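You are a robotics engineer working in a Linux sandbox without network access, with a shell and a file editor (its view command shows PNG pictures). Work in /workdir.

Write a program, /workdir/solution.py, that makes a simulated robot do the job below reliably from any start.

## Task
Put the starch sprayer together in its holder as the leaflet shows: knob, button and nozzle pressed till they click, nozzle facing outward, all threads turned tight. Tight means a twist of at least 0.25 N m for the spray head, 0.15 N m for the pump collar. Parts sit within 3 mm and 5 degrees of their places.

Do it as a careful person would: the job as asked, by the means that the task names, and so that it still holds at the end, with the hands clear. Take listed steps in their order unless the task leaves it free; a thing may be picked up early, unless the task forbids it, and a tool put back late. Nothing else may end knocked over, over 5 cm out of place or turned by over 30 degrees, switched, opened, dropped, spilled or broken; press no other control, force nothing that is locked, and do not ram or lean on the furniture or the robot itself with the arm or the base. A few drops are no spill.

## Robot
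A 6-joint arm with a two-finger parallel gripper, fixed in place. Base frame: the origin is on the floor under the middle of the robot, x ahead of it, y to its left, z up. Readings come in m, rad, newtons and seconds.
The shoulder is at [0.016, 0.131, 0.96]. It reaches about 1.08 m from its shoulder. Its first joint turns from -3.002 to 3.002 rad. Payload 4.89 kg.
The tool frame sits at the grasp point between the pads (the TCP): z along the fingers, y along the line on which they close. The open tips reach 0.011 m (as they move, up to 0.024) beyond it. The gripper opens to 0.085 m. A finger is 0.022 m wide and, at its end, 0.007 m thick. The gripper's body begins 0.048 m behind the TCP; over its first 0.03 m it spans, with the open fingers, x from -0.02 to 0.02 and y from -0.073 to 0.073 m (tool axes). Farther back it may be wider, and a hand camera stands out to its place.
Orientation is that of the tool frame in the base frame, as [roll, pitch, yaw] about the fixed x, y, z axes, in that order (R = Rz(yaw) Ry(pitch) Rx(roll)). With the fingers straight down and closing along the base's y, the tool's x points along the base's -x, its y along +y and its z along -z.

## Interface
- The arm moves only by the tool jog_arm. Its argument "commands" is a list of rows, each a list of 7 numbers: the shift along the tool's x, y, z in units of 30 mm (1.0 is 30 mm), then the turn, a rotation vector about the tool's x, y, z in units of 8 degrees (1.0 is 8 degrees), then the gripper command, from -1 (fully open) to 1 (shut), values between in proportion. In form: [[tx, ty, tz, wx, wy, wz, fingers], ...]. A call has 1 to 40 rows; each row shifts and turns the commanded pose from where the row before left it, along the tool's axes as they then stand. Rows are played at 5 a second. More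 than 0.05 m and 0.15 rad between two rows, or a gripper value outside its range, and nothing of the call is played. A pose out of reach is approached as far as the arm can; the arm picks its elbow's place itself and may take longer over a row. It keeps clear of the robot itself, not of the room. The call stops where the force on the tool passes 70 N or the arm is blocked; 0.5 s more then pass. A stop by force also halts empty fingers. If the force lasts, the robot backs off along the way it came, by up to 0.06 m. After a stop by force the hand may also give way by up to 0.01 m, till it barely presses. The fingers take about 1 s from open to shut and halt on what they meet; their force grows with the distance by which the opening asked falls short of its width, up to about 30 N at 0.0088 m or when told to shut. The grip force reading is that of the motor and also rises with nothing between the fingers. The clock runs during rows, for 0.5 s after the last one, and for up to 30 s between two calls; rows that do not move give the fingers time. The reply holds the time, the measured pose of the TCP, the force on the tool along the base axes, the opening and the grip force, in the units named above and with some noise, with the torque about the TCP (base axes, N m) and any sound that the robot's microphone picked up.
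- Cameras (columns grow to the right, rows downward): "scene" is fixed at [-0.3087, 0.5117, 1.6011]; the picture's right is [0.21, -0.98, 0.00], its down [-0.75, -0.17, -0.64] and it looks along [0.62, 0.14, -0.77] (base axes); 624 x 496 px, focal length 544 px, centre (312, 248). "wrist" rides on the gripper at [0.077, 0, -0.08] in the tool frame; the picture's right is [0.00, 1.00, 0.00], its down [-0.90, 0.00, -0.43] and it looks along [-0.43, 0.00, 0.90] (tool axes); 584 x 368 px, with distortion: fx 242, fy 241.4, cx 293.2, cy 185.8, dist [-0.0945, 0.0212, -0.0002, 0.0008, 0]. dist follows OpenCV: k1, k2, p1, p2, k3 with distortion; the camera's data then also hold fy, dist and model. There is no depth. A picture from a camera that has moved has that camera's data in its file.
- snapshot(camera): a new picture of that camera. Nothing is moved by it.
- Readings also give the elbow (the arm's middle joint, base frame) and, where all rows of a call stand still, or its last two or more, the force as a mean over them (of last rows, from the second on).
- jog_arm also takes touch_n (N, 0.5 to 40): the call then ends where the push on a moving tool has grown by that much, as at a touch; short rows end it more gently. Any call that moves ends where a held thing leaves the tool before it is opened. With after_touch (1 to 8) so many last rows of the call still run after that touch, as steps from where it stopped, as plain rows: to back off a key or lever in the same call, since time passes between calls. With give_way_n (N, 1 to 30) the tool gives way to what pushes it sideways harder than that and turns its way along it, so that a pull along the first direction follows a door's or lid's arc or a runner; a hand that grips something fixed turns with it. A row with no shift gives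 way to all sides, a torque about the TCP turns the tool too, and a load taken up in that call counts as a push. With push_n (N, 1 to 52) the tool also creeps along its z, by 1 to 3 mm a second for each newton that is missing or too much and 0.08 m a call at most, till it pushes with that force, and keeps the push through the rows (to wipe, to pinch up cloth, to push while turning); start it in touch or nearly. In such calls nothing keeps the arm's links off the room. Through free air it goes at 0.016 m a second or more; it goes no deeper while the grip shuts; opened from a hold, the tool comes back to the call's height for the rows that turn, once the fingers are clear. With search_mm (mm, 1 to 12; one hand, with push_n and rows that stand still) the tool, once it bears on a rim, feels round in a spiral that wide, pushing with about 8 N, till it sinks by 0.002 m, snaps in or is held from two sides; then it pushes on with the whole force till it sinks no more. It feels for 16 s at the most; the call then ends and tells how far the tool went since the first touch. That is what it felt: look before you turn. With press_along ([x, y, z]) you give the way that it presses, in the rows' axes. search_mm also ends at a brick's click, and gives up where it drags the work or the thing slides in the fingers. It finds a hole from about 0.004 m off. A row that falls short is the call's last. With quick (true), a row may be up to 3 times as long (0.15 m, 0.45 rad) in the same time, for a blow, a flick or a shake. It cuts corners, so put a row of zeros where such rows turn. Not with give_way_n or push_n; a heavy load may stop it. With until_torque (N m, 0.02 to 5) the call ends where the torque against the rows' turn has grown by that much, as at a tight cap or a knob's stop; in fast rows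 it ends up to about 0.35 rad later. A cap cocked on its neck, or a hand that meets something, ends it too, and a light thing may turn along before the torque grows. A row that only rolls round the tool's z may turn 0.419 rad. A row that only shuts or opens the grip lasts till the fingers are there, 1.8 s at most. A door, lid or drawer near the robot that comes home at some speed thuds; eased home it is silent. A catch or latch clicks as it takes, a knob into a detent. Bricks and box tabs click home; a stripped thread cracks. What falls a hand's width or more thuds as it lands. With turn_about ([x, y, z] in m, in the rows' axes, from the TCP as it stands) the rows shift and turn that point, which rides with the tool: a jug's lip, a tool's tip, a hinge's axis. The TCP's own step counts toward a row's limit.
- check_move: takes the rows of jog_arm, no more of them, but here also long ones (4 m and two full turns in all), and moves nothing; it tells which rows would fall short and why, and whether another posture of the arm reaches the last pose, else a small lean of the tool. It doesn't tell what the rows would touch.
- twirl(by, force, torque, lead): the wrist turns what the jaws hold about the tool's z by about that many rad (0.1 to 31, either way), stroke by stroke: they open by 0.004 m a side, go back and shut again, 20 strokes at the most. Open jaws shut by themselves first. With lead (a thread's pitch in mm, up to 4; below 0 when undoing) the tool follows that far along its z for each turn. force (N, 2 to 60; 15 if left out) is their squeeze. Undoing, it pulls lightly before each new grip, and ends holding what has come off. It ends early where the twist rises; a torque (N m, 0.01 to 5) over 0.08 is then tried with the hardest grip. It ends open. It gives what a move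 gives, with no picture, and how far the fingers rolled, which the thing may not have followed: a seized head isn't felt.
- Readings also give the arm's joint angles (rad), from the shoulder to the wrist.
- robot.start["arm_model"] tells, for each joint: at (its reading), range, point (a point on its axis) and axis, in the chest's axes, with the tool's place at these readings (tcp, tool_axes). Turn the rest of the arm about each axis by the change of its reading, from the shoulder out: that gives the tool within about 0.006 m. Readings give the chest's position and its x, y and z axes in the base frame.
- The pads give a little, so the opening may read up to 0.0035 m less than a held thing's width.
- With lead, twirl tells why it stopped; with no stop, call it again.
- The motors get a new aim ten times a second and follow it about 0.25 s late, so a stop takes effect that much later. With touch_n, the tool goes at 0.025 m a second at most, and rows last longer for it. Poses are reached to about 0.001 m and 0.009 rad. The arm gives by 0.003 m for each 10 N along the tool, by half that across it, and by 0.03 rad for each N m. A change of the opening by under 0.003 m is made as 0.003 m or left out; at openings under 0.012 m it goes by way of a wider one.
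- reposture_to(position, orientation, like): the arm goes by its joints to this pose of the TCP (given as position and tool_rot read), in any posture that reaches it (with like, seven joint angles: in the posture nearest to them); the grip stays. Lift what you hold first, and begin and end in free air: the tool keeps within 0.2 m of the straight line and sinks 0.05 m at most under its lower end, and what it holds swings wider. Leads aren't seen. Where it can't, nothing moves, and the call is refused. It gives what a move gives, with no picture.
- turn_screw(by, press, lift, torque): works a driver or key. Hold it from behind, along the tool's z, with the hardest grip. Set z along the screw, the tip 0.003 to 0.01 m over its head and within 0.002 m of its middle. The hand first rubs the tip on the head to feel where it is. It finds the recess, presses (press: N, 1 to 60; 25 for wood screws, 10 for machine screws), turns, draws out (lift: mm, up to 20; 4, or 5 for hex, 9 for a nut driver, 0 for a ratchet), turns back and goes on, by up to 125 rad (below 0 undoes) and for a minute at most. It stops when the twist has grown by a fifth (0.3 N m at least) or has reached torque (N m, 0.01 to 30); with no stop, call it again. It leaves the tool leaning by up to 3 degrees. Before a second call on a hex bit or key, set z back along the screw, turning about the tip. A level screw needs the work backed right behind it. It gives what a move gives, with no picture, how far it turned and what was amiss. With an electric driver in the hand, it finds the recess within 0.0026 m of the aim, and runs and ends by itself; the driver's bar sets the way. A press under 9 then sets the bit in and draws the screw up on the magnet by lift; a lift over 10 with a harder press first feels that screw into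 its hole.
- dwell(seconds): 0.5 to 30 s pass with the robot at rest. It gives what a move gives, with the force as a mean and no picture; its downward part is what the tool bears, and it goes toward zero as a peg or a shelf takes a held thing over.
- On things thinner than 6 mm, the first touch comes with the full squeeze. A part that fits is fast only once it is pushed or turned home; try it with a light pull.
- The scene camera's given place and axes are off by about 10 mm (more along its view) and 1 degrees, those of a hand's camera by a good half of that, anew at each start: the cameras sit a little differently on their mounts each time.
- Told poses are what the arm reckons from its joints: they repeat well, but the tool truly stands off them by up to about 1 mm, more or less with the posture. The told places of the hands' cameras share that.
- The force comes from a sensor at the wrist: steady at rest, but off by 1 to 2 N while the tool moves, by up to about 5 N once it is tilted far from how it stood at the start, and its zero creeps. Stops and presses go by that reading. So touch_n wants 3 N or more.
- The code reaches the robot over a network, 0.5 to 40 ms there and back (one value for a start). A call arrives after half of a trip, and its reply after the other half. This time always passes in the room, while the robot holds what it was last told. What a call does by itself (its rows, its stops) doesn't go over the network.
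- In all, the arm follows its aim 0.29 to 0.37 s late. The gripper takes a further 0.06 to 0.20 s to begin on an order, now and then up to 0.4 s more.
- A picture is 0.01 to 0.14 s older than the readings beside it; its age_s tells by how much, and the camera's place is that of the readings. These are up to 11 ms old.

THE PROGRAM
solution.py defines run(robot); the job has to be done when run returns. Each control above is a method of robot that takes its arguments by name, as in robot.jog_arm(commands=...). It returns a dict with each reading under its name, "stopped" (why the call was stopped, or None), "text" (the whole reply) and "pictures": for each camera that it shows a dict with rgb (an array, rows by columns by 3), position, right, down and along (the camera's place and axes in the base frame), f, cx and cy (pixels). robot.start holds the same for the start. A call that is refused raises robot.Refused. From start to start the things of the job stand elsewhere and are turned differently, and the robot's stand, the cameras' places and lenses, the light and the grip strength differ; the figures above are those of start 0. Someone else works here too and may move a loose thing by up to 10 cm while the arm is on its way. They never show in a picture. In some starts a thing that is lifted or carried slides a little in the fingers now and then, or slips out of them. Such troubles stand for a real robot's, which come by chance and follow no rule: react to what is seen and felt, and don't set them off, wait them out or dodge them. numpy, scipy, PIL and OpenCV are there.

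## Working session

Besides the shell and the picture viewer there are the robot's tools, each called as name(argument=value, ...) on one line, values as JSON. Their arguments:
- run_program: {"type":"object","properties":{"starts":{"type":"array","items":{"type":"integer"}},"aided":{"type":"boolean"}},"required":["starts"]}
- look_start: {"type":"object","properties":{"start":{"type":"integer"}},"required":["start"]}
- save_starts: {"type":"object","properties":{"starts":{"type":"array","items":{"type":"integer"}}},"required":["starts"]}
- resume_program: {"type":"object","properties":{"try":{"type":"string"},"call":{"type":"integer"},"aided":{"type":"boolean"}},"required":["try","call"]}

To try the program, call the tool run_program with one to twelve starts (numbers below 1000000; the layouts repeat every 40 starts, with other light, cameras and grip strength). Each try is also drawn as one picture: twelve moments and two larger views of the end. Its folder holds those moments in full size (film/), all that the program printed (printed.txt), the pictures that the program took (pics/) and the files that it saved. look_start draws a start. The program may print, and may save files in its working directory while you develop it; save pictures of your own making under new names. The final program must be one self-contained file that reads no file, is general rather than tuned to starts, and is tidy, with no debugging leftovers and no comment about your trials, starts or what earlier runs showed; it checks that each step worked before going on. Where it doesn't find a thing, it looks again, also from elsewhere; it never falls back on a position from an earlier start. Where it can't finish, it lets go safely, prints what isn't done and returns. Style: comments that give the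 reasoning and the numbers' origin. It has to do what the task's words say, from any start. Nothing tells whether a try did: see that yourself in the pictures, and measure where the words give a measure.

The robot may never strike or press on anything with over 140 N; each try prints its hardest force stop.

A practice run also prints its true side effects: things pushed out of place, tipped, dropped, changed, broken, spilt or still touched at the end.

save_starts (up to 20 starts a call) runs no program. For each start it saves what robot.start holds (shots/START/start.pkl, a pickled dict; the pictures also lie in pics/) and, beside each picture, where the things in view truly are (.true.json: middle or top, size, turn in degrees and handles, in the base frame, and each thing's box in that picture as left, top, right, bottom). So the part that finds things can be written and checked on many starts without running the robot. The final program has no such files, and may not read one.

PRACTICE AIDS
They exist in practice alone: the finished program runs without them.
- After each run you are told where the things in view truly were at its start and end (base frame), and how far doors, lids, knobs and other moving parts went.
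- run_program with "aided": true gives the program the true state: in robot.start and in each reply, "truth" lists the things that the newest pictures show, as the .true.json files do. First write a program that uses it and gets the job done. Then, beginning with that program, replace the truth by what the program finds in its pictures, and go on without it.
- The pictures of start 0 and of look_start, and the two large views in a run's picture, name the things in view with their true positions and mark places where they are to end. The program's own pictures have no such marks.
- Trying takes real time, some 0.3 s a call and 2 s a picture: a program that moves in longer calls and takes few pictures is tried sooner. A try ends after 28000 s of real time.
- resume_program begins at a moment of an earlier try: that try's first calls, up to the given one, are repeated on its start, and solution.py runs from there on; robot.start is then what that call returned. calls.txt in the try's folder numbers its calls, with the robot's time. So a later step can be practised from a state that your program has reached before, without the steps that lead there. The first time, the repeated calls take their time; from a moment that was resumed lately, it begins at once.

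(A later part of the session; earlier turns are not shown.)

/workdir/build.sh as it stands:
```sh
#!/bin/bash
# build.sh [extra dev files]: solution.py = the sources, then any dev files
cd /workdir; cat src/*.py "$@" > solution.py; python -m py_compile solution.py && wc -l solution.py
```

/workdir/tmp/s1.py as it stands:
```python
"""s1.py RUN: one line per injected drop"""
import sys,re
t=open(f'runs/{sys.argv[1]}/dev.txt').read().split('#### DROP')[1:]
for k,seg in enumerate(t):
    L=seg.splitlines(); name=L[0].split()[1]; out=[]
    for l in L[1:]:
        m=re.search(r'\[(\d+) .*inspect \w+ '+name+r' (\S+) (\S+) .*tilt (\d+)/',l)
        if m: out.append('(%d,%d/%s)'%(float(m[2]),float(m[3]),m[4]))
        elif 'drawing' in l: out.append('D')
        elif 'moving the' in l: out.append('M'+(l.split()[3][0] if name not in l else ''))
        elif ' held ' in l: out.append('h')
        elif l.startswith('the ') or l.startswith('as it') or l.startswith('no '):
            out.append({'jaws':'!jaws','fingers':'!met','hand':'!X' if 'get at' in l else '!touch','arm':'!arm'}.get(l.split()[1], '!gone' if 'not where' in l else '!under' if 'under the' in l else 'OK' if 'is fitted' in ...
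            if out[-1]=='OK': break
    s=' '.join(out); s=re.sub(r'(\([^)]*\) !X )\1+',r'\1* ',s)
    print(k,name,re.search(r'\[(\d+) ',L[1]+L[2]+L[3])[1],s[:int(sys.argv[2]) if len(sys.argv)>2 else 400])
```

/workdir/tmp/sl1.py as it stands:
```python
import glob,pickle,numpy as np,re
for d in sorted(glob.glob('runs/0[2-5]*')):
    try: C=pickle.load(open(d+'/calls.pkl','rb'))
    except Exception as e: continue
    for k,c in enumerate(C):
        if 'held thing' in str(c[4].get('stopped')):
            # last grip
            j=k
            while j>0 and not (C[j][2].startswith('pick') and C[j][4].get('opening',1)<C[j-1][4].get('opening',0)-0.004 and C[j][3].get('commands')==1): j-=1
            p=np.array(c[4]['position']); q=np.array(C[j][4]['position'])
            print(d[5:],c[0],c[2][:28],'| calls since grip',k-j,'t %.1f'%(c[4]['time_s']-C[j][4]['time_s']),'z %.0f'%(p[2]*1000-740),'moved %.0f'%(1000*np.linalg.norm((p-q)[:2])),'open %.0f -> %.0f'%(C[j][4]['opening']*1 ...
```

run_program(starts=[900,903,906,909,912,915,918,921], aided=true)

```text
start 900: the program ran to its end; ended at 1565 s after 849 calls; force stops 0; side effects: none; picture: runs/058_start900/film.png
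truly, at the start (base frame, m): dip tube middle [0.361, 0.486, 0.791], turned -178.0 degrees; sealing ring middle [0.405, 0.575, 0.756], turned 0.0 degrees; pump barrel middle [0.147, 0.503, 0.785], turned -175.0 degrees; pump plunger middle [0.145, 0.78, 0.8], turned 0.0 degrees; spray head middle [0.436, 0.743, 0.765], turned -179.0 degrees; pump collar middle [0.198, 0.798, 0.749], turned 121.0 degrees; pump knob middle [0.321, 0.79, 0.75], turned -169.0 degrees; thumb button middle [0.501, 0.614, 0.749], turned 155.0 degrees; spray nozzle middle [0.281, 0.424, 0.75], turned 112.0 degrees; starch bottle middle [0.295, 0.66, 0.803], turned 0.0 degrees
truly, at the end (base frame, m): spray head middle [0.289, 0.66, 0.867], turned -1.0 degrees; pump collar middle [0.294, 0.66, 0.889], turned 85.0 degrees; pump knob middle [0.294, 0.661, 0.919], turned 139.0 degrees; thumb button middle [0.244, 0.66, 0.87], turned -176.0 degrees; spray nozzle middle [0.354, 0.659, 0.883], turned -1.0 degrees; starch bottle middle [0.294, 0.66, 0.803], turned 0.0 degrees; blue plug middle [0.02, 0.726, 0.746], turned 0.0 degrees; leaflet middle [0.32, 0.973, 0.873], turned -1.0 degrees; brown plug middle [-0.046, 0.726, 0.746], turned 0.0 degrees; brown lead middle [-0.08, 0.653, 0.743]
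drops ['head', 'plunger', 'knob', 'nozzle'] | the sprayer is put together

start 903: the program ran to its end; ended at 1718 s after 927 calls; force stops 0; side effects: none; picture: runs/058_start903/film.png
truly, at the start (base frame, m): dip tube middle [0.626, 0.355, 0.791], turned -157.0 degrees; sealing ring middle [0.732, 0.161, 0.756], turned -43.0 degrees; pump barrel middle [0.569, 0.488, 0.785], turned 40.0 degrees; pump plunger middle [0.689, 0.484, 0.8], turned -45.0 degrees; spray head middle [0.868, 0.322, 0.765], turned -99.0 degrees; pump collar middle [0.752, 0.392, 0.749], turned 43.0 degrees; pump knob middle [0.664, 0.072, 0.75], turned -144.0 degrees; thumb button middle [0.858, 0.194, 0.749], turned -49.0 degrees; spray nozzle middle [0.924, 0.24, 0.75], turned 48.0 degrees
truly, at the end (base frame, m): spray head middle [0.706, 0.298, 0.867], turned -46.0 degrees; pump collar middle [0.71, 0.294, 0.889], turned 34.0 degrees; pump knob middle [0.71, 0.294, 0.919], turned 169.0 degrees; thumb button middle [0.675, 0.33, 0.87], turned 165.0 degrees; spray nozzle middle [0.751, 0.251, 0.883], turned -45.0 degrees; starch bottle middle [0.71, 0.294, 0.803], turned -45.0 degrees; blue plug middle [0.563, 0.534, 0.746], turned -45.0 degrees; leaflet middle [0.95, 0.505, 0.873], turned -45.0 degrees; brown plug middle [0.516, 0.581, 0.746], turned -45.0 degrees; brown lead middle [0.441, 0.554, 0.743]
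drops ['tube', 'head', 'barrel', 'knob'] | the sprayer is put together

start 906: the program ran to its end; ended at 1224 s after 674 calls; force stops 0; side effects: none; picture: runs/058_start906/film.png
truly, at the start (base frame, m): dip tube middle [0.278, 0.605, 0.791], turned -46.0 degrees; sealing ring middle [0.355, 0.675, 0.756], turned 0.0 degrees; pump barrel middle [0.07, 0.621, 0.785], turned -178.0 degrees; pump plunger middle [0.095, 0.88, 0.8], turned 0.0 degrees; spray head middle [0.353, 0.886, 0.765], turned -20.0 degrees; pump collar middle [0.398, 0.768, 0.749], turned -125.0 degrees; pump knob middle [0.344, 0.554, 0.75], turned -84.0 degrees; thumb button middle [0.215, 0.85, 0.749], turned -148.0 degrees; spray nozzle middle [0.476, 0.808, 0.75], turned 73.0 degrees; starch bottle middle [0.245, 0.76, 0.803], turned 0.0 degrees
truly, at the end (base frame, m): spray head middle [0.239, 0.76, 0.867], turned 1.0 degrees; pump collar middle [0.245, 0.76, 0.889], turned -118.0 degrees; pump knob middle [0.245, 0.761, 0.919], turned -56.0 degrees; thumb button middle [0.195, 0.759, 0.87], turned 129.0 degrees; spray nozzle middle [0.305, 0.762, 0.883], turned 2.0 degrees; starch bottle middle [0.245, 0.76, 0.803], turned 1.0 degrees; blue plug middle [-0.03, 0.826, 0.746], turned 0.0 degrees; leaflet middle [0.265, 1.079, 0.873], turned 0.0 degrees; brown plug middle [-0.096, 0.826, 0.746], turned 0.0 degrees; brown lead middle [-0.13, 0.753, 0.743]
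drops ['ring', 'button'] | the sprayer is put together

start 909: the program ran to its end; ended at 1203 s after 638 calls; force stops 0; side effects: none; picture: runs/058_start909/film.png
truly, at the start (base frame, m): dip tube middle [0.425, 0.66, 0.791], turned 23.0 degrees; sealing ring middle [0.405, 0.575, 0.756], turned 0.0 degrees; pump barrel middle [0.239, 0.528, 0.785], turned 13.0 degrees; pump plunger middle [0.145, 0.78, 0.8], turned 0.0 degrees; spray head middle [0.356, 0.778, 0.765], turned 164.0 degrees; pump collar middle [0.539, 0.495, 0.749], turned -127.0 degrees; pump knob middle [0.225, 0.794, 0.75], turned -95.0 degrees; thumb button middle [0.291, 0.472, 0.749], turned 24.0 degrees; spray nozzle middle [0.235, 0.745, 0.75], turned -178.0 degrees; starch bottle middle [0.295, 0.66, 0.803], turned 0.0 degrees
truly, at the end (base frame, m): spray head middle [0.289, 0.66, 0.867], turned 2.0 degrees; pump collar middle [0.295, 0.66, 0.889], turned -103.0 degrees; pump knob middle [0.295, 0.66, 0.919], turned -111.0 degrees; thumb button middle [0.245, 0.658, 0.87], turned 55.0 degrees; spray nozzle middle [0.354, 0.663, 0.883], turned 3.0 degrees; starch bottle middle [0.295, 0.66, 0.803], turned 1.0 degrees; blue plug middle [0.02, 0.726, 0.746], turned 0.0 degrees; leaflet middle [0.3, 0.965, 0.873], turned -1.0 degrees; brown plug middle [-0.046, 0.726, 0.746], turned 0.0 degrees; brown lead middle [-0.08, 0.653, 0.743]
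drops ['head', 'knob'] | the sprayer is put together

start 912: the program ran to its end; ended at 2926 s after 1458 calls; force stops 0; side effects: none; picture: runs/058_start912/film.png
truly, at the start (base frame, m): dip tube middle [0.266, 0.505, 0.791], turned 171.0 degrees; sealing ring middle [0.405, 0.575, 0.756], turned 0.0 degrees; pump barrel middle [0.087, 0.838, 0.785], turned -48.0 degrees; pump plunger middle [0.145, 0.78, 0.8], turned 0.0 degrees; spray head middle [0.313, 0.797, 0.765], turned 154.0 degrees; pump collar middle [0.38, 0.418, 0.749], turned -32.0 degrees; pump knob middle [0.508, 0.792, 0.75], turned -180.0 degrees; thumb button middle [0.518, 0.665, 0.749], turned -71.0 degrees; spray nozzle middle [0.063, 0.658, 0.75], turned -116.0 degrees; brown lead middle [-0.08, 0.653, 0.743]; yellow lead middle [-0.205, 0.654, 0.743]; brown plug middle [-0.114, 0.726, 0.746], turned 0.0 degrees; yellow plug middle [-0.171, 0.726, 0.746], turned 0.0 degrees
truly, at the end (base frame, m): spray head middle [0.29, 0.66, 0.867], turned 3.0 degrees; pump collar middle [0.295, 0.66, 0.889], turned -11.0 degrees; pump knob middle [0.295, 0.66, 0.919], turned -179.0 degrees; thumb button middle [0.245, 0.657, 0.87], turned -40.0 degrees; starch bottle middle [0.295, 0.66, 0.803], turned 2.0 degrees; blue plug middle [0.02, 0.726, 0.746], turned 0.0 degrees; leaflet middle [0.315, 0.979, 0.873], turned 0.0 degrees; brown plug middle [-0.046, 0.726, 0.746], turned 0.0 degrees; brown lead middle [-0.08, 0.653, 0.743]
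drops ['tube', 'head', 'barrel', 'nozzle'] | not done: spray nozzle

start 915: the program ran to its end; ended at 1363 s after 718 calls; force stops 0; side effects: none; picture: runs/058_start915/film.png
truly, at the start (base frame, m): dip tube middle [0.485, 0.338, 0.791], turned 84.0 degrees; sealing ring middle [0.658, 0.156, 0.756], turned -45.0 degrees; pump barrel middle [0.592, 0.232, 0.785], turned -12.0 degrees; pump plunger middle [0.619, 0.485, 0.8], turned -45.0 degrees; spray head middle [0.781, 0.267, 0.765], turned -160.0 degrees; pump collar middle [0.895, 0.211, 0.749], turned 0.0 degrees; pump knob middle [0.576, 0.061, 0.75], turned -142.0 degrees; thumb button middle [0.747, 0.105, 0.749], turned -43.0 degrees; spray nozzle middle [0.695, 0.448, 0.75], turned 48.0 degrees; starch bottle middle [0.64, 0.294, 0.803], turned -45.0 degrees
truly, at the end (base frame, m): spray head middle [0.636, 0.298, 0.867], turned -46.0 degrees; pump collar middle [0.64, 0.294, 0.889], turned -17.0 degrees; pump knob middle [0.64, 0.294, 0.919], turned -111.0 degrees; thumb button middle [0.605, 0.33, 0.87], turned 167.0 degrees; spray nozzle middle [0.682, 0.251, 0.883], turned -44.0 degrees; starch bottle middle [0.64, 0.294, 0.803], turned -44.0 degrees; leaflet middle [0.866, 0.463, 0.873], turned -45.0 degrees; blue plug middle [0.492, 0.535, 0.746], turned -45.0 degrees; brown plug middle [0.445, 0.581, 0.746], turned -45.0 degrees; brown lead middle [0.37, 0.554, 0.743]
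drops ['head', 'nozzle'] | the sprayer is put together

start 918: the program ran to its end; ended at 1344 s after 734 calls; force stops 0; side effects: none; picture: runs/058_start918/film.png
truly, at the start (base frame, m): dip tube middle [0.108, 0.66, 0.791], turned -111.0 degrees; sealing ring middle [0.457, 0.621, 0.756], turned -1.0 degrees; pump barrel middle [0.268, 0.665, 0.785], turned 120.0 degrees; pump plunger middle [0.195, 0.83, 0.8], turned 0.0 degrees; spray head middle [0.455, 0.841, 0.765], turned 17.0 degrees; pump collar middle [0.337, 0.567, 0.749], turned -16.0 degrees; pump knob middle [0.583, 0.757, 0.75], turned 31.0 degrees; thumb button middle [0.336, 0.778, 0.749], turned -6.0 degrees; spray nozzle middle [0.539, 0.473, 0.75], turned 162.0 degrees
truly, at the end (base frame, m): spray head middle [0.339, 0.71, 0.867], turned -2.0 degrees; pump collar middle [0.345, 0.71, 0.889], turned -31.0 degrees; pump knob middle [0.345, 0.71, 0.919], turned 45.0 degrees; thumb button middle [0.295, 0.711, 0.87], turned 82.0 degrees; spray nozzle middle [0.404, 0.708, 0.883], turned -2.0 degrees; starch bottle middle [0.345, 0.71, 0.803], turned -1.0 degrees; blue plug middle [0.07, 0.776, 0.746], turned 0.0 degrees; leaflet middle [0.365, 1.029, 0.873], turned 0.0 degrees; brown plug middle [0.004, 0.776, 0.746], turned 0.0 degrees; brown lead middle [-0.03, 0.703, 0.743]
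drops ['ring', 'collar', 'nozzle'] | the sprayer is put together

start 921: the program ran to its end; ended at 1437 s after 797 calls; force stops 0; side effects: none; picture: runs/058_start921/film.png
truly, at the start (base frame, m): dip tube middle [0.22, 0.853, 0.791], turned 45.0 degrees; sealing ring middle [0.405, 0.625, 0.756], turned 0.0 degrees; pump barrel middle [0.257, 0.583, 0.785], turned -96.0 degrees; pump plunger middle [0.145, 0.83, 0.8], turned 0.0 degrees; spray head middle [0.42, 0.835, 0.765], turned 171.0 degrees; pump collar middle [0.308, 0.852, 0.749], turned 180.0 degrees; pump knob middle [0.335, 0.596, 0.75], turned -44.0 degrees; thumb button middle [0.44, 0.54, 0.749], turned -156.0 degrees; spray nozzle middle [0.182, 0.564, 0.75], turned -82.0 degrees; starch bottle middle [0.295, 0.71, 0.803], turned 0.0 degrees
truly, at the end (base frame, m): spray head middle [0.289, 0.71, 0.867], turned 3.0 degrees; pump collar middle [0.295, 0.71, 0.889], turned 171.0 degrees; pump knob middle [0.295, 0.71, 0.919], turned -42.0 degrees; thumb button middle [0.245, 0.708, 0.87], turned 3.0 degrees; spray nozzle middle [0.355, 0.713, 0.883], turned 3.0 degrees; starch bottle middle [0.295, 0.71, 0.803], turned 1.0 degrees; blue plug middle [0.02, 0.776, 0.746], turned 0.0 degrees; leaflet middle [0.315, 1.029, 0.873], turned 0.0 degrees; brown plug middle [-0.046, 0.776, 0.746], turned 0.0 degrees; brown lead middle [-0.08, 0.703, 0.743]
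drops ['head', 'button'] | the sprayer is put together
```

```bash
cd /workdir
for s in 900 903 906 909 912 915 918 921; do echo == $s; python tmp/s1.py 058_start$s 300; done; awk '/DROP spray nozzle/{f=1} f' runs/058_start912/dev.txt | cut -c1-200 | head -70
```

```text
== 900
0 head 212 !slip (162,69/0) h (0,0/0) (0,0/0) OK
1 plunger 366 !slip (-110,70/71) h (-2,0/1) OK
2 knob 521 !slip (39,180/91) h (0,0/1) OK
3 nozzle 665 !slip (16,-211/179) M h (-86,-239/90) M h (-68,-253/91) M h (-86,-251/0) h (54,-1/0) OK
== 903
0 tube 63 !slip (-96,19/86) M h (-119,-249/0) h (0,0/1) OK
1 head 248 !slip (174,220/90) h !slip (188,127/0) h !slip (191,103/4) h !slip (214,49/0) h (0,0/0) (0,0/0) OK
2 barrel 500 !slip (-142,23/0) h (0,0/0) OK
3 knob 697 !slip (-139,-192/91) h (-1,0/1) OK
== 906
0 ring 112 !slip (77,-126/9) h (1,0/1) OK
1 button 490 !slip (-51,134/177) M h (-59,-255/94) h (-50,-2/3) (-49,-2/3) OK
== 909
0 head 212 !slip (-8,155/0) h (0,0/0) (0,0/0) OK
1 knob 469 !slip (-53,145/0) h h (0,0/2) OK
== 912
0 tube 67 !slip (199,-339/91) h (-2,-1/2) OK
1 head 219 !slip (-12,103/90) h (-1,0/1) (0,0/0) OK
2 barrel 328 !slip (28,198/88) M h (-160,-190/0) h (0,0/1) OK
3 nozzle 660 !slip !gone !the spray nozzle is no !gone (-176,64/51) M !under (-176,64/53) M !jaws (-176,64/51) M !jaws !gone (-152,-36/89) D (-150,-59/91) D (-152,-59/90) D !gone (-139,31/92) D (-142,29/92) D (-142,29/91) D (-142,29/92) D (-142,28/89) D (-149,7/92) D !gone !the spray nozzle is no !the spray nozz
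== 915
0 head 166 !slip (158,111/117) M h (-138,-235/0) h (0,0/0) (0,0/1) OK
1 nozzle 640 !slip (44,147/0) h (54,0/1) OK
== 918
0 ring 116 !slip (37,-91/0) h (0,0/2) OK
1 collar 356 !slip (-46,-149/90) h (0,0/1) (0,0/7) OK
2 nozzle 572 !slip (171,-147/90) M h (30,-227/90) h (54,-1/1) (54,-1/1) (54,-1/1) OK
== 921
0 head 233 !slip (225,-68/90) h (-1,1/0) (0,0/0) OK
1 button 535 !slip (136,-134/179) M h (21,-230/93) h (-54,-9/178) M h (-51,-293/93) h (-50,-3/2) (-49,-3/2) OK
[658 1225s cpu135] #### DROP spray nozzle [ 22.   2. 205.]
[660 1230s cpu135] insert TROUBLE the spray nozzle left the fingers
the spray nozzle left the fingers
[660 1230s cpu135] recover
[679 1254s cpu142] stock 6 nozzle:-150,120,55/3
[695 1283s cpu145] inspect TROUBLE the spray nozzle is not where it was thought to be
the spray nozzle is not where it was thought to be
[695 1283s cpu145] recover
[769 1447s cpu199] stock 18 nozzle:LOST
[769 1447s cpu199] inspect TROUBLE the spray nozzle is nowhere to be seen
the spray nozzle is nowhere to be seen
[769 1447s cpu199] recover
[808 1550s cpu244] stock 18 nozzle:-120,15,20/69
[822 1586s cpu246] inspect TROUBLE the spray nozzle is not where it was thought to be
the spray nozzle is not where it was thought to be
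[822 1586s cpu246] recover
[882 1696s cpu281] stock 18 nozzle:-157,58,40/132
[898 1733s cpu284] inspect spray nozzle -176.0 64.0 28.8 -20.9 48.5 -46.6 q 0.25 | minus truth [-25.   39.8   4.8] tilt 51/90 yaw -63/-39
[898 1733s cpu288] restage
moving the spray nozzle to a free spot
[898 1733s cpu295] pick spray nozzle tilt 39 cost 11.0 open 36 w 18
[904 1759s cpu295] pick TROUBLE the spray nozzle is not under the hand as expected
[904 1759s cpu295] restage TROUBLE the spray nozzle is not under the hand as expected
the spray nozzle is not under the hand as expected
[904 1759s cpu295] recover
[924 1785s cpu297] stock 6
[934 1797s cpu299] inspect spray nozzle -176.7 64.1 29.0 -19.2 51.7 -47.3 q 0.22 | minus truth [-25.6  39.4   4.5] tilt 53/90 yaw -65/-39
[934 1797s cpu303] restage
moving the spray nozzle to a free spot
[934 1797s cpu309] pick spray nozzle tilt 37 cost 11.0 open 36 w 18
[943 1825s cpu310]   approach True [0.1 0.5 0.3] F [ 0.3 -1.3  0.8]
[946 1829s cpu310] pick TROUBLE the jaws shut to 9 mm on the spray nozzle, not to 18 mm
[946 1829s cpu310] restage TROUBLE the jaws shut to 9 mm on the spray nozzle, not to 18 mm
the jaws shut to 9 mm on the spray nozzle, not to 18 mm
[946 1829s cpu310] recover
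[966 1854s cpu312] stock 6 nozzle:-177,64,29/53
[981 1871s cpu315] inspect spray nozzle -176.2 64.0 28.5 15.0 49.5 23.3 q 0.33 | minus truth [-24.4  44.8   3.8] tilt 51/90 yaw 38/-39
[981 1871s cpu320] restage
moving the spray nozzle to a free spot
[981 1871s cpu332] pick spray nozzle tilt 39 cost 14.4 open 36 w 18
[993 1909s cpu333]   approach True [ 0.5 -0.6  0.4] F [ 0.5 -0.8  0.7]
[996 1913s cpu333] pick TROUBLE the jaws shut to 9 mm on the spray nozzle, not to 18 mm
[996 1913s cpu333] restage TROUBLE the jaws shut to 9 mm on the spray nozzle, not to 18 mm
the jaws shut to 9 mm on the spray nozzle, not to 18 mm
[996 1913s cpu333] recover
[1016 1938s cpu335] stock 6 nozzle:-176,64,29/51
[1031 1956s cpu338] inspect TROUBLE the spray nozzle is not where it was thought to be
the spray nozzle is not where it was thought to be
[1031 1956s cpu338] recover
[1051 1982s cpu346] stock 9 nozzle:-151,-51,45/143
[1066 2013s cpu349] inspect spray nozzle -152.2 -36.8 31.9 20.8 -117.2 120.5 q 0.00 | minus truth [-15.  -68.    5.2] tilt 89/90 yaw -178/-39
[1066 2013s cpu349] draw_out
drawing the spray nozzle into the open
[1075 2056s cpu385]   approach True [ 0.7  0.3 -0.1] F [-0.6 -0.6  1.5]
[1076 2057s cpu385]   approach True [ 0.1 -0.1 -0.7] F [ 0.  -1.3  1.3]
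[1097 2089s cpu390] inspect spray nozzle -150.2 -59.7 26.9 -16.7 119.7 116.6 q 0.26 | minus truth [-13.4 -69.8  -2.9] tilt 91/90 yaw 180/-39
[1097 2089s cpu392] restage
[1097 2089s cpu401] draw_out
drawing the spray nozzle into the open
[1107 2136s cpu434]   approach True [-0.7 -0.7  0.2] F [-0.6 -0.9  1. ]
[1108 2137s cpu434]   approach True [-0.1 -0.1 -0.3] F [-0.6 -1.1  1.2]
[1129 2171s cpu438] inspect spray nozzle -152.0 -59.5 24.6 -17.9 117.1 116.7 q 0.23 | minus truth [-15.  -69.5  -5.1] tilt 90/90 yaw 179/-39
[1129 2171s cpu441] restage
[1129 2171s cpu450] draw_out
drawing the spray nozzle into the open
[1138 2217s cpu486]   approach True [-0.1 -0.  -0. ] F [ 0.8 -0.5  0.3]
[1139 2218s cpu486]   approach True [-0.  -0.3 -0. ] F [ 0.2 -0.8  0.8]
[1160 2255s cpu490] inspect TROUBLE the spray nozzle is not where it was thought to be
the spray nozzle is not where it was thought to be
[1160 2255s cpu490] recover
```

```bash
cd /workdir && awk '/DROP spray head/{f=1} f' runs/058_start903/dev.txt | cut -c1-190 | head -50; python tmp/sl1.py | grep 058_start903
```

```text
[246 413s cpu56] #### DROP spray head [ 42.  57. 130.]
[248 418s cpu56] insert TROUBLE the spray head left the fingers
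the spray head left the fingers
[248 418s cpu56] recover
[248 418s cpu56] make_room
[267 442s cpu63] stock 6 head:174,221,28/91
[282 477s cpu68] inspect spray head 174.7 220.8 27.1 89.9 -5.0 15.5 q 0.50 | minus truth [-0.1  0.1 -0.2] tilt 90/90 yaw 7/7
[282 477s cpu71] pick spray head tilt 53 cost 12.3 open 50 w 32
[291 501s cpu71]   approach True [-0.6  0.4 -0.3] F [-4.2  0.1 -5.4]
[293 504s cpu71]   held 31.2
[293 504s cpu71] insert
[296 511s cpu72] insert TROUBLE the spray head left the fingers
the spray head left the fingers
[296 511s cpu72] recover
[296 511s cpu72] make_room
[316 540s cpu82] stock 6 head:189,127,-0/0 nozzle:194,65,0/0
[331 579s cpu87] inspect spray head 188.6 127.6 0.0 -0.0 0.0 -68.5 q 0.54 | minus truth [-0.6  0.5 -0.2] tilt 0/0 yaw -69/-68
[331 579s cpu88] pick spray head tilt 10 cost 4.2 open 50 w 32
[339 596s cpu89]   approach True [-0.6 -0.3  0.3] F [ 0.1  0.8 -0.7]
[341 599s cpu89]   held 31.5
[341 599s cpu89] insert
[344 606s cpu89] insert TROUBLE the spray head left the fingers
the spray head left the fingers
[344 606s cpu89] recover
[344 606s cpu89] make_room
[363 632s cpu97] stock 6 head:191,103,5/4 nozzle:194,65,0/0
[379 660s cpu101] inspect spray head 191.8 103.2 5.3 -2.8 -3.8 -82.6 q 0.54 | minus truth [ 0.   0.2 -0.4] tilt 4/4 yaw -83/-83
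[379 660s cpu103] pick spray head tilt 7 cost 4.3 open 50 w 32
[387 679s cpu103]   approach True [-0.2  0.9  0.4] F [-0.6  0.2 -0.4]
[389 681s cpu103]   held 31.5
[389 681s cpu103] insert
[392 688s cpu104] insert TROUBLE the spray head left the fingers
the spray head left the fingers
[392 688s cpu104] recover
[392 688s cpu104] make_room
[411 713s cpu119] stock 6 head:214,49,-0/0 button:77,-41,20/161 nozzle:216,34,10/42
[426 756s cpu124] inspect spray head 214.2 49.1 -0.0 -0.0 0.0 -42.4 q 0.51 | minus truth [-0.3  0.5 -0.2] tilt 0/0 yaw -42/-42
[426 756s cpu125] pick spray head tilt 10 cost 4.3 open 50 w 32
[435 774s cpu126]   approach True [-0.1  0.6  0.1] F [-0.1 -0.1 -0.1]
[438 778s cpu126]   held 31.2
[438 778s cpu126] insert
[443 784s cpu127]   grip change [-0.2  0.2 -0. ] [-0.  -0.  -0.3] | minus truth [-0.   0.8 -0.2] tilt 0/0 yaw 12/11
[448 792s cpu127]   approach False [-0.3  0.3 11.4] F [-0.6  0.4 -1.1] part [ -0.8   0.  120.5]
   feel 4 18s [  0.2   0.2 -10.4] 
[449 810s cpu127]   lower True part [ -0.6   0.4 110.1]
[459 820s cpu127]   bottle -0.1 0.1 0.1 -0.0 -0.2 -0.0 true [-0.3  0.2 63.2]
[459 820s cpu128] inspect spray head -0.4 0.2 110.5 0.1 0.1 8.9 q 0.62 | minus truth [-0.5 -0.2  0.3] tilt 0/0 yaw 9/9
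[459 820s cpu128] screw
[465 831s cpu128]   approach True [-0.1 -0.   0.8] F [-0.2 -0.1 -0.3]
   twirl the twist at the wrist rose to the torque asked for 12.898 7 None [ 0.   -0.04 -0.02]
058_start903 294 insert spray head | calls since grip 2 t 3.5 z 154 moved 21 open 31 -> 21
058_start903 342 insert spray head | calls since grip 2 t 3.4 z 169 moved 4 open 32 -> 22
058_start903 390 insert spray head | calls since grip 2 t 3.4 z 172 moved 4 open 32 -> 22
```

View /workdir/runs/058_start912/film.png

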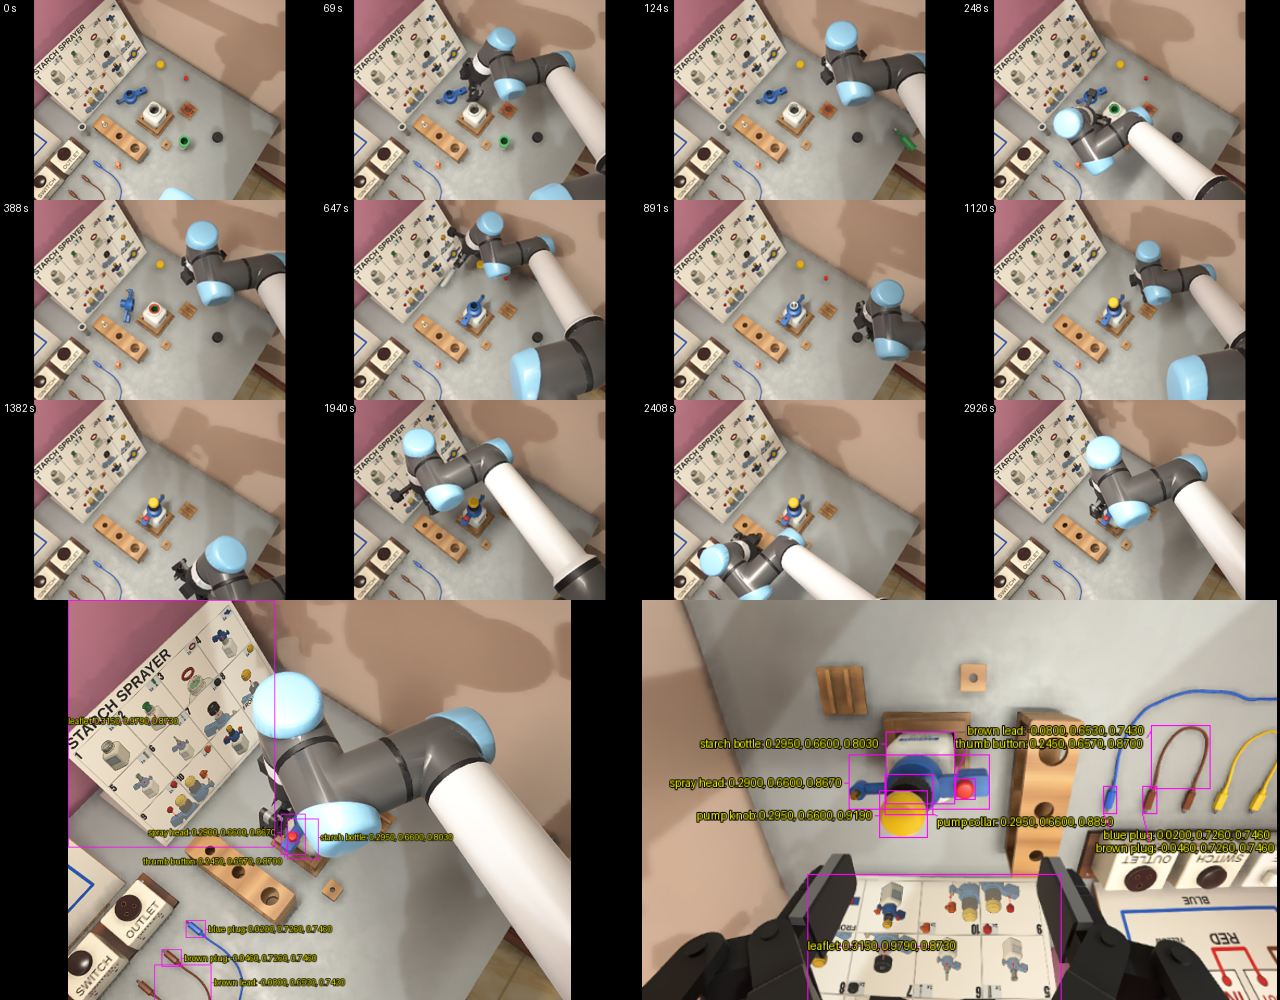

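```bash
cd /workdir && ./build.sh dev/spy.py dev/y1.py dev/y6.py
```

```text
2286 solution.py
```

run_program(starts=[922,924,925,927,928,930,931,933,934,937], aided=true)

```text
start 922: the program ran to its end; ended at 1587 s after 832 calls; force stops 0; side effects: none; picture: runs/059_start922/film.png
truly, at the start (base frame, m): dip tube middle [0.327, 0.737, 0.791], turned 86.0 degrees; sealing ring middle [0.355, 0.629, 0.756], turned 2.0 degrees; pump barrel middle [0.251, 0.604, 0.785], turned -55.0 degrees; pump plunger middle [0.095, 0.83, 0.8], turned 0.0 degrees; spray head middle [0.263, 0.843, 0.765], turned 18.0 degrees; pump collar middle [0.456, 0.704, 0.749], turned -3.0 degrees; pump knob middle [0.38, 0.547, 0.75], turned -62.0 degrees; thumb button middle [0.084, 0.635, 0.749], turned -50.0 degrees; spray nozzle middle [0.182, 0.579, 0.75], turned 3.0 degrees; starch bottle middle [0.245, 0.71, 0.803], turned 0.0 degrees; brown lead middle [-0.13, 0.703, 0.743]; blue plug middle [-0.03, 0.776, 0.746], turned 0.0 degrees; brown plug middle [-0.096, 0.776, 0.746], turned 0.0 degrees
truly, at the end (base frame, m): spray head middle [0.239, 0.711, 0.867], turned -2.0 degrees; pump collar middle [0.245, 0.711, 0.889], turned -3.0 degrees; pump knob middle [0.244, 0.711, 0.919], turned -41.0 degrees; thumb button middle [0.195, 0.712, 0.87], turned -83.0 degrees; spray nozzle middle [0.304, 0.709, 0.883], turned -1.0 degrees; starch bottle middle [0.245, 0.711, 0.803], turned 0.0 degrees; blue plug middle [-0.03, 0.776, 0.746], turned 0.0 degrees; leaflet middle [0.265, 1.029, 0.873], turned 0.0 degrees; brown plug middle [-0.096, 0.776, 0.746], turned 0.0 degrees; brown lead middle [-0.13, 0.703, 0.743]
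drops ['ring', 'knob', 'button', 'nozzle'] | the sprayer is put together

start 924: the program ran to its end; ended at 979 s after 527 calls; force stops 0; side effects: none; picture: runs/059_start924/film.png
truly, at the start (base frame, m): dip tube middle [0.406, 0.432, 0.791], turned -123.0 degrees; sealing ring middle [0.505, 0.575, 0.756], turned 0.0 degrees; pump barrel middle [0.198, 0.677, 0.785], turned -145.0 degrees; pump plunger middle [0.245, 0.78, 0.8], turned 0.0 degrees; spray head middle [0.513, 0.693, 0.765], turned 85.0 degrees; pump collar middle [0.333, 0.777, 0.749], turned 100.0 degrees; pump knob middle [0.626, 0.619, 0.75], turned -131.0 degrees; thumb button middle [0.308, 0.629, 0.749], turned -55.0 degrees; spray nozzle middle [0.435, 0.548, 0.75], turned -179.0 degrees; starch bottle middle [0.395, 0.66, 0.803], turned 0.0 degrees; brown lead middle [0.02, 0.653, 0.743]; blue plug middle [0.12, 0.726, 0.746], turned 0.0 degrees; brown plug middle [0.054, 0.726, 0.746], turned 0.0 degrees
truly, at the end (base frame, m): spray head middle [0.389, 0.66, 0.867], turned 1.0 degrees; pump collar middle [0.394, 0.66, 0.889], turned 71.0 degrees; pump knob middle [0.394, 0.66, 0.919], turned -116.0 degrees; thumb button middle [0.344, 0.659, 0.87], turned -98.0 degrees; spray nozzle middle [0.454, 0.66, 0.883], turned 1.0 degrees; starch bottle middle [0.394, 0.66, 0.803], turned 1.0 degrees; blue plug middle [0.12, 0.726, 0.746], turned 0.0 degrees; leaflet middle [0.403, 0.968, 0.873], turned -3.0 degrees; brown plug middle [0.054, 0.726, 0.746], turned 0.0 degrees; brown lead middle [0.02, 0.653, 0.743]
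drops [] | the sprayer is put together

start 925: the program ran to its end; ended at 2327 s after 1192 calls; force stops 0; side effects: none; picture: runs/059_start925/film.png
truly, at the start (base frame, m): dip tube middle [0.546, 0.63, 0.791], turned -50.0 degrees; sealing ring middle [0.622, 0.262, 0.756], turned -45.0 degrees; pump barrel middle [0.345, 0.496, 0.785], turned -98.0 degrees; pump plunger middle [0.583, 0.59, 0.8], turned -45.0 degrees; spray head middle [0.714, 0.503, 0.765], turned -56.0 degrees; pump collar middle [0.824, 0.232, 0.749], turned 174.0 degrees; pump knob middle [0.501, 0.188, 0.75], turned -40.0 degrees; thumb button middle [0.721, 0.382, 0.749], turned 21.0 degrees; spray nozzle middle [0.489, 0.31, 0.75], turned -141.0 degrees
truly, at the end (base frame, m): spray head middle [0.601, 0.404, 0.867], turned -42.0 degrees; pump collar middle [0.605, 0.4, 0.889], turned 176.0 degrees; pump knob middle [0.605, 0.399, 0.919], turned -22.0 degrees; thumb button middle [0.568, 0.434, 0.87], turned -49.0 degrees; spray nozzle middle [0.649, 0.361, 0.883], turned -41.0 degrees; starch bottle middle [0.605, 0.4, 0.803], turned -46.0 degrees; blue plug middle [0.457, 0.64, 0.746], turned -45.0 degrees; leaflet middle [0.844, 0.611, 0.873], turned -45.0 degrees; brown plug middle [0.41, 0.687, 0.746], turned -45.0 degrees; brown lead middle [0.335, 0.66, 0.743]
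drops ['tube', 'ring', 'head', 'button', 'nozzle'] | the sprayer is put together

start 927: the program ran to its end; ended at 1343 s after 723 calls; force stops 0; side effects: none; picture: runs/059_start927/film.png
truly, at the start (base frame, m): dip tube middle [0.194, 0.481, 0.791], turned -64.0 degrees; sealing ring middle [0.405, 0.575, 0.756], turned 0.0 degrees; pump barrel middle [0.048, 0.576, 0.785], turned -177.0 degrees; pump plunger middle [0.145, 0.78, 0.8], turned 0.0 degrees; spray head middle [0.328, 0.792, 0.765], turned -4.0 degrees; pump collar middle [0.434, 0.712, 0.749], turned 100.0 degrees; pump knob middle [0.522, 0.766, 0.75], turned 35.0 degrees; thumb button middle [0.488, 0.617, 0.749], turned 127.0 degrees; spray nozzle middle [0.28, 0.45, 0.75], turned -4.0 degrees
truly, at the end (base frame, m): spray head middle [0.289, 0.66, 0.867], turned 0.0 degrees; pump collar middle [0.295, 0.66, 0.889], turned 83.0 degrees; pump knob middle [0.295, 0.66, 0.919], turned 50.0 degrees; thumb button middle [0.245, 0.66, 0.87], turned -168.0 degrees; spray nozzle middle [0.355, 0.66, 0.883], turned 1.0 degrees; starch bottle middle [0.295, 0.66, 0.803], turned 1.0 degrees; blue plug middle [0.02, 0.726, 0.746], turned 0.0 degrees; leaflet middle [0.346, 0.964, 0.873], turned 3.0 degrees; brown plug middle [-0.046, 0.726, 0.746], turned 0.0 degrees; brown lead middle [-0.08, 0.653, 0.743]
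drops ['tube', 'ring', 'button'] | the sprayer is put together

start 928: the program ran to its end; ended at 1574 s after 860 calls; force stops 0; side effects: none; picture: runs/059_start928/film.png
truly, at the start (base frame, m): dip tube middle [0.392, 0.801, 0.791], turned 129.0 degrees; sealing ring middle [0.305, 0.625, 0.756], turned 0.0 degrees; pump barrel middle [-0.003, 0.786, 0.785], turned 82.0 degrees; pump plunger middle [0.045, 0.83, 0.8], turned 0.0 degrees; spray head middle [0.165, 0.844, 0.765], turned -161.0 degrees; pump collar middle [0.317, 0.821, 0.749], turned 90.0 degrees; pump knob middle [0.139, 0.49, 0.75], turned -106.0 degrees; thumb button middle [0.101, 0.685, 0.749], turned 52.0 degrees; spray nozzle middle [0.223, 0.602, 0.75], turned 13.0 degrees; starch bottle middle [0.195, 0.71, 0.803], turned 0.0 degrees
truly, at the end (base frame, m): spray head middle [0.189, 0.71, 0.867], turned 0.0 degrees; pump collar middle [0.194, 0.71, 0.889], turned 81.0 degrees; pump knob middle [0.194, 0.71, 0.919], turned -102.0 degrees; thumb button middle [0.144, 0.71, 0.87], turned -128.0 degrees; spray nozzle middle [0.254, 0.71, 0.884], turned 0.0 degrees; starch bottle middle [0.194, 0.71, 0.803], turned 0.0 degrees; blue plug middle [-0.08, 0.776, 0.746], turned 0.0 degrees; leaflet middle [0.215, 1.029, 0.873], turned 0.0 degrees; brown plug middle [-0.146, 0.776, 0.746], turned 0.0 degrees; brown lead middle [-0.18, 0.703, 0.743]
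drops ['button', 'head', 'plunger', 'nozzle'] | the sprayer is put together

start 930: the program ran to its end; ended at 1817 s after 1006 calls; force stops 0; side effects: none; picture: runs/059_start930/film.png
truly, at the start (base frame, m): dip tube middle [0.382, 0.547, 0.791], turned -137.0 degrees; sealing ring middle [0.405, 0.625, 0.756], turned 0.0 degrees; pump barrel middle [0.375, 0.809, 0.785], turned 53.0 degrees; pump plunger middle [0.145, 0.83, 0.8], turned 0.0 degrees; spray head middle [0.485, 0.846, 0.765], turned -51.0 degrees; pump collar middle [0.499, 0.611, 0.749], turned 44.0 degrees; pump knob middle [0.128, 0.587, 0.75], turned 140.0 degrees; thumb button middle [0.019, 0.688, 0.749], turned 132.0 degrees; spray nozzle middle [0.549, 0.736, 0.75], turned -153.0 degrees; starch bottle middle [0.295, 0.71, 0.803], turned 0.0 degrees
truly, at the end (base frame, m): spray head middle [0.29, 0.71, 0.867], turned 0.0 degrees; pump collar middle [0.295, 0.71, 0.889], turned 49.0 degrees; pump knob middle [0.295, 0.71, 0.919], turned 124.0 degrees; thumb button middle [0.245, 0.71, 0.87], turned -125.0 degrees; spray nozzle middle [0.355, 0.71, 0.883], turned -3.0 degrees; starch bottle middle [0.295, 0.71, 0.803], turned -1.0 degrees; blue plug middle [0.02, 0.776, 0.746], turned 0.0 degrees; leaflet middle [0.315, 1.029, 0.873], turned 0.0 degrees; brown plug middle [-0.046, 0.776, 0.746], turned 0.0 degrees; brown lead middle [-0.08, 0.703, 0.743]
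drops ['head', 'plunger', 'button', 'nozzle'] | the sprayer is put together

start 931: the program ran to its end; ended at 1178 s after 574 calls; force stops 0; side effects: none; picture: runs/059_start931/film.png
truly, at the start (base frame, m): dip tube middle [0.154, 0.538, 0.791], turned 38.0 degrees; sealing ring middle [0.355, 0.675, 0.756], turned 0.0 degrees; pump barrel middle [0.024, 0.905, 0.785], turned 84.0 degrees; pump plunger middle [0.095, 0.88, 0.8], turned 0.0 degrees; spray head middle [0.443, 0.777, 0.765], turned -150.0 degrees; pump collar middle [0.275, 0.62, 0.749], turned -97.0 degrees; pump knob middle [0.377, 0.528, 0.75], turned -145.0 degrees; thumb button middle [0.136, 0.659, 0.749], turned -99.0 degrees; spray nozzle middle [0.155, 0.608, 0.75], turned -140.0 degrees
truly, at the end (base frame, m): pump barrel middle [0.244, 0.76, 0.85], turned 156.0 degrees; pump plunger middle [0.097, 0.884, 0.812], turned 12.0 degrees; spray head middle [0.239, 0.76, 0.867], turned 2.0 degrees; pump collar middle [0.275, 0.62, 0.749], turned -97.0 degrees; pump knob middle [0.377, 0.528, 0.75], turned -145.0 degrees; thumb button middle [0.136, 0.659, 0.749], turned -99.0 degrees; spray nozzle middle [0.155, 0.608, 0.75], turned -140.0 degrees; starch bottle middle [0.245, 0.76, 0.803], turned 1.0 degrees; blue plug middle [-0.03, 0.826, 0.746], turned 0.0 degrees; leaflet middle [0.26, 1.062, 0.873], turned 3.0 degrees; brown plug middle [-0.096, 0.826, 0.746], turned 0.0 degrees; brown lead middle [-0.13, 0.753, 0.743]
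drops ['ring', 'head', 'barrel', 'plunger'] | not done: pump plunger, pump collar, pump knob, thumb button, spray nozzle

start 933: the program ran to its end; ended at 1515 s after 824 calls; force stops 0; side effects: none; picture: runs/059_start933/film.png
truly, at the start (base frame, m): dip tube middle [0.443, 0.425, 0.791], turned -127.0 degrees; sealing ring middle [0.702, 0.196, 0.756], turned -46.0 degrees; pump barrel middle [0.58, 0.513, 0.785], turned 3.0 degrees; pump plunger middle [0.654, 0.52, 0.8], turned -45.0 degrees; spray head middle [0.72, 0.408, 0.765], turned 135.0 degrees; pump collar middle [0.86, 0.304, 0.749], turned -16.0 degrees; thumb button middle [0.772, 0.197, 0.749], turned -126.0 degrees; spray nozzle middle [0.569, 0.255, 0.75], turned 155.0 degrees; brown lead middle [0.405, 0.589, 0.743]; blue plug middle [0.527, 0.57, 0.746], turned -45.0 degrees; brown plug middle [0.481, 0.616, 0.746], turned -45.0 degrees; yellow lead middle [0.317, 0.678, 0.743]; starch bottle middle [0.675, 0.329, 0.803], turned -45.0 degrees; brown plug middle [0.433, 0.664, 0.746], turned -45.0 degrees
truly, at the end (base frame, m): spray head middle [0.672, 0.332, 0.867], turned -43.0 degrees; pump collar middle [0.676, 0.329, 0.889], turned -27.0 degrees; pump knob middle [0.676, 0.328, 0.919], turned -9.0 degrees; thumb button middle [0.639, 0.363, 0.87], turned -73.0 degrees; spray nozzle middle [0.719, 0.288, 0.883], turned -43.0 degrees; starch bottle middle [0.676, 0.329, 0.803], turned -44.0 degrees; leaflet middle [0.886, 0.509, 0.873], turned -46.0 degrees; blue plug middle [0.527, 0.57, 0.746], turned -45.0 degrees; brown plug middle [0.481, 0.616, 0.746], turned -45.0 degrees; brown lead middle [0.405, 0.589, 0.743]
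drops ['tube', 'ring', 'plunger', 'knob', 'button', 'nozzle'] | the sprayer is put together

start 934: the program ran to its end; ended at 2774 s after 1312 calls; force stops 0; side effects: none; picture: runs/059_start934/film.png
truly, at the start (base frame, m): dip tube middle [0.437, 0.326, 0.791], turned -138.0 degrees; sealing ring middle [0.622, 0.262, 0.756], turned -45.0 degrees; pump barrel middle [0.529, 0.291, 0.785], turned 36.0 degrees; pump plunger middle [0.583, 0.59, 0.8], turned -45.0 degrees; spray head middle [0.697, 0.492, 0.765], turned 78.0 degrees; pump collar middle [0.525, 0.438, 0.749], turned 129.0 degrees; pump knob middle [0.779, 0.288, 0.75], turned 34.0 degrees; thumb button middle [0.398, 0.538, 0.749], turned 139.0 degrees; spray nozzle middle [0.391, 0.455, 0.75], turned 161.0 degrees; starch bottle middle [0.605, 0.4, 0.803], turned -45.0 degrees
truly, at the end (base frame, m): pump barrel middle [0.604, 0.4, 0.85], turned 38.0 degrees; pump plunger middle [0.583, 0.596, 0.811], turned -127.0 degrees; spray head middle [0.601, 0.403, 0.867], turned -43.0 degrees; pump collar middle [0.357, 0.295, 0.749], turned 118.0 degrees; pump knob middle [0.779, 0.288, 0.75], turned 34.0 degrees; thumb button middle [0.398, 0.538, 0.749], turned 139.0 degrees; spray nozzle middle [0.391, 0.455, 0.75], turned 161.0 degrees; starch bottle middle [0.605, 0.4, 0.803], turned -43.0 degrees; blue plug middle [0.457, 0.64, 0.746], turned -45.0 degrees; leaflet middle [0.844, 0.611, 0.873], turned -45.0 degrees; brown plug middle [0.41, 0.687, 0.746], turned -45.0 degrees; brown lead middle [0.335, 0.66, 0.743]
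drops ['ring', 'head', 'plunger'] | not done: pump plunger, pump collar, pump knob, thumb button, spray nozzle

start 937: the program ran to its end; ended at 1422 s after 741 calls; force stops 0; side effects: none; picture: runs/059_start937/film.png
truly, at the start (base frame, m): dip tube middle [0.169, 0.538, 0.791], turned -112.0 degrees; sealing ring middle [0.305, 0.625, 0.756], turned 0.0 degrees; pump barrel middle [0.235, 0.814, 0.785], turned -152.0 degrees; pump plunger middle [0.045, 0.83, 0.8], turned 0.0 degrees; spray head middle [0.33, 0.798, 0.765], turned 83.0 degrees; pump collar middle [0.408, 0.67, 0.749], turned 145.0 degrees; pump knob middle [0.058, 0.592, 0.75], turned 52.0 degrees; thumb button middle [0.243, 0.54, 0.749], turned -134.0 degrees; spray nozzle middle [0.228, 0.598, 0.75], turned 40.0 degrees; brown lead middle [-0.18, 0.703, 0.743]; blue plug middle [-0.08, 0.776, 0.746], turned 0.0 degrees; brown plug middle [-0.146, 0.776, 0.746], turned 0.0 degrees; starch bottle middle [0.195, 0.71, 0.803], turned 0.0 degrees; brown plug middle [-0.214, 0.776, 0.746], turned 0.0 degrees; yellow lead middle [-0.305, 0.704, 0.743]; yellow plug middle [-0.271, 0.776, 0.746], turned 0.0 degrees
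truly, at the end (base frame, m): spray head middle [0.189, 0.71, 0.867], turned 1.0 degrees; pump collar middle [0.194, 0.711, 0.889], turned 151.0 degrees; pump knob middle [0.194, 0.71, 0.919], turned 49.0 degrees; thumb button middle [0.144, 0.71, 0.87], turned -66.0 degrees; spray nozzle middle [0.254, 0.712, 0.883], turned 2.0 degrees; starch bottle middle [0.194, 0.711, 0.803], turned 0.0 degrees; blue plug middle [-0.08, 0.776, 0.746], turned 0.0 degrees; leaflet middle [0.176, 1.022, 0.873], turned 0.0 degrees; brown plug middle [-0.146, 0.776, 0.746], turned 0.0 degrees; brown lead middle [-0.18, 0.703, 0.743]
drops ['barrel', 'collar', 'button'] | the sprayer is put together
```

```bash
cd /workdir
for s in 931 934; do echo == $s; awk '/DROP pump plunger/{f=1} f' runs/059_start$s/dev.txt | cut -c1-190 | head -45; done
```

```text
== 931
[459 835s cpu101] #### DROP pump plunger [-67.  53. 134.]
[461 840s cpu101] insert TROUBLE the pump plunger left the fingers
the pump plunger left the fingers
[461 840s cpu101] recover
[528 993s cpu192] stock 18 plunger:LOST
[528 993s cpu192] inspect TROUBLE the pump plunger is nowhere to be seen
the pump plunger is nowhere to be seen
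[528 993s cpu192] recover
[573 1153s cpu307] stock 18 plunger:LOST
[573 1153s cpu307] inspect TROUBLE the pump plunger is nowhere to be seen
the pump plunger is nowhere to be seen
the pump plunger could not be fitted
[573 1153s cpu307] finish
not done: pump plunger, pump collar, pump knob, thumb button, spray nozzle
cpu 307 s, 574 calls, 113 pictures
== 934
[432 805s cpu99] #### DROP pump plunger [-66.  54. 134.]
[434 810s cpu99] insert TROUBLE the pump plunger left the fingers
the pump plunger left the fingers
[434 810s cpu99] recover
[453 834s cpu113] stock 6 plunger:235,238,35/100 collar:-100,-250,-1/0
[467 867s cpu115] inspect TROUBLE the pump plunger is not where it was thought to be
the pump plunger is not where it was thought to be
[467 867s cpu115] recover
[519 977s cpu175] stock 18 plunger:-153,115,68/3 collar:-100,-250,-1/0
[530 1011s cpu177] inspect TROUBLE the pump plunger is not where it was thought to be
the pump plunger is not where it was thought to be
[530 1011s cpu177] recover
[581 1126s cpu246] stock 18 plunger:-149,120,6/0 collar:-100,-250,-1/0
[594 1169s cpu248] inspect TROUBLE the pump plunger is not where it was thought to be
the pump plunger is not where it was thought to be
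[594 1169s cpu248] recover
[628 1231s cpu282] stock 13 plunger:237,243,39/82 collar:-100,-250,-1/0
[641 1266s cpu284] inspect TROUBLE the pump plunger is not where it was thought to be
the pump plunger is not where it was thought to be
[641 1266s cpu284] recover
[661 1292s cpu297] stock 9 plunger:-114,-66,7/89 collar:-100,-250,-1/0
[677 1331s cpu299] inspect TROUBLE the pump plunger is not where it was thought to be
the pump plunger is not where it was thought to be
[677 1331s cpu299] recover
[744 1478s cpu372] stock 18 plunger:-115,-19,7/92 collar:-100,-250,-1/0
[757 1521s cpu374] inspect TROUBLE the pump plunger is not where it was thought to be
the pump plunger is not where it was thought to be
[757 1521s cpu374] recover
[830 1708s cpu459] stock 18 plunger:-151,118,17/3 collar:-100,-250,-1/0
[843 1746s cpu460] inspect pump plunger -151.7 118.2 17.1 1.5 -2.1 18.8 q 0.25 | minus truth [-0.1 -0.2 -0.1] tilt 3/3 yaw 19/-28
[843 1746s cpu460] pick pump plunger tilt 3 cost 1.1 open 27 w 9
[851 1759s cpu461]   approach True [0.1 1.1 0.1] F [-0.8  0.6  0. ]
[856 1768s cpu461] pick TROUBLE the pump plunger left the fingers
the pump plunger left the fingers
[856 1768s cpu461] recover
[929 1925s cpu527] stock 18 plunger:-116,154,7/92 collar:-100,-250,-1/0
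[945 1972s cpu529] inspect TROUBLE the pump plunger is not where it was thought to be
the pump plunger is not where it was thought to be
[945 1972s cpu529] recover
[965 1996s cpu542] stock 9 plunger:-325,92,85/140 collar:-100,-250,-1/0
[980 2034s cpu544] inspect TROUBLE the pump plunger is not where it was thought to be
the pump plunger is not where it was thought to be
[980 2034s cpu544] recover
[1001 2060s cpu555] stock 9 plunger:-114,164,2/68 collar:-100,-250,-1/0
[1016 2096s cpu557] inspect TROUBLE the pump plunger is not where it was thought to be
```

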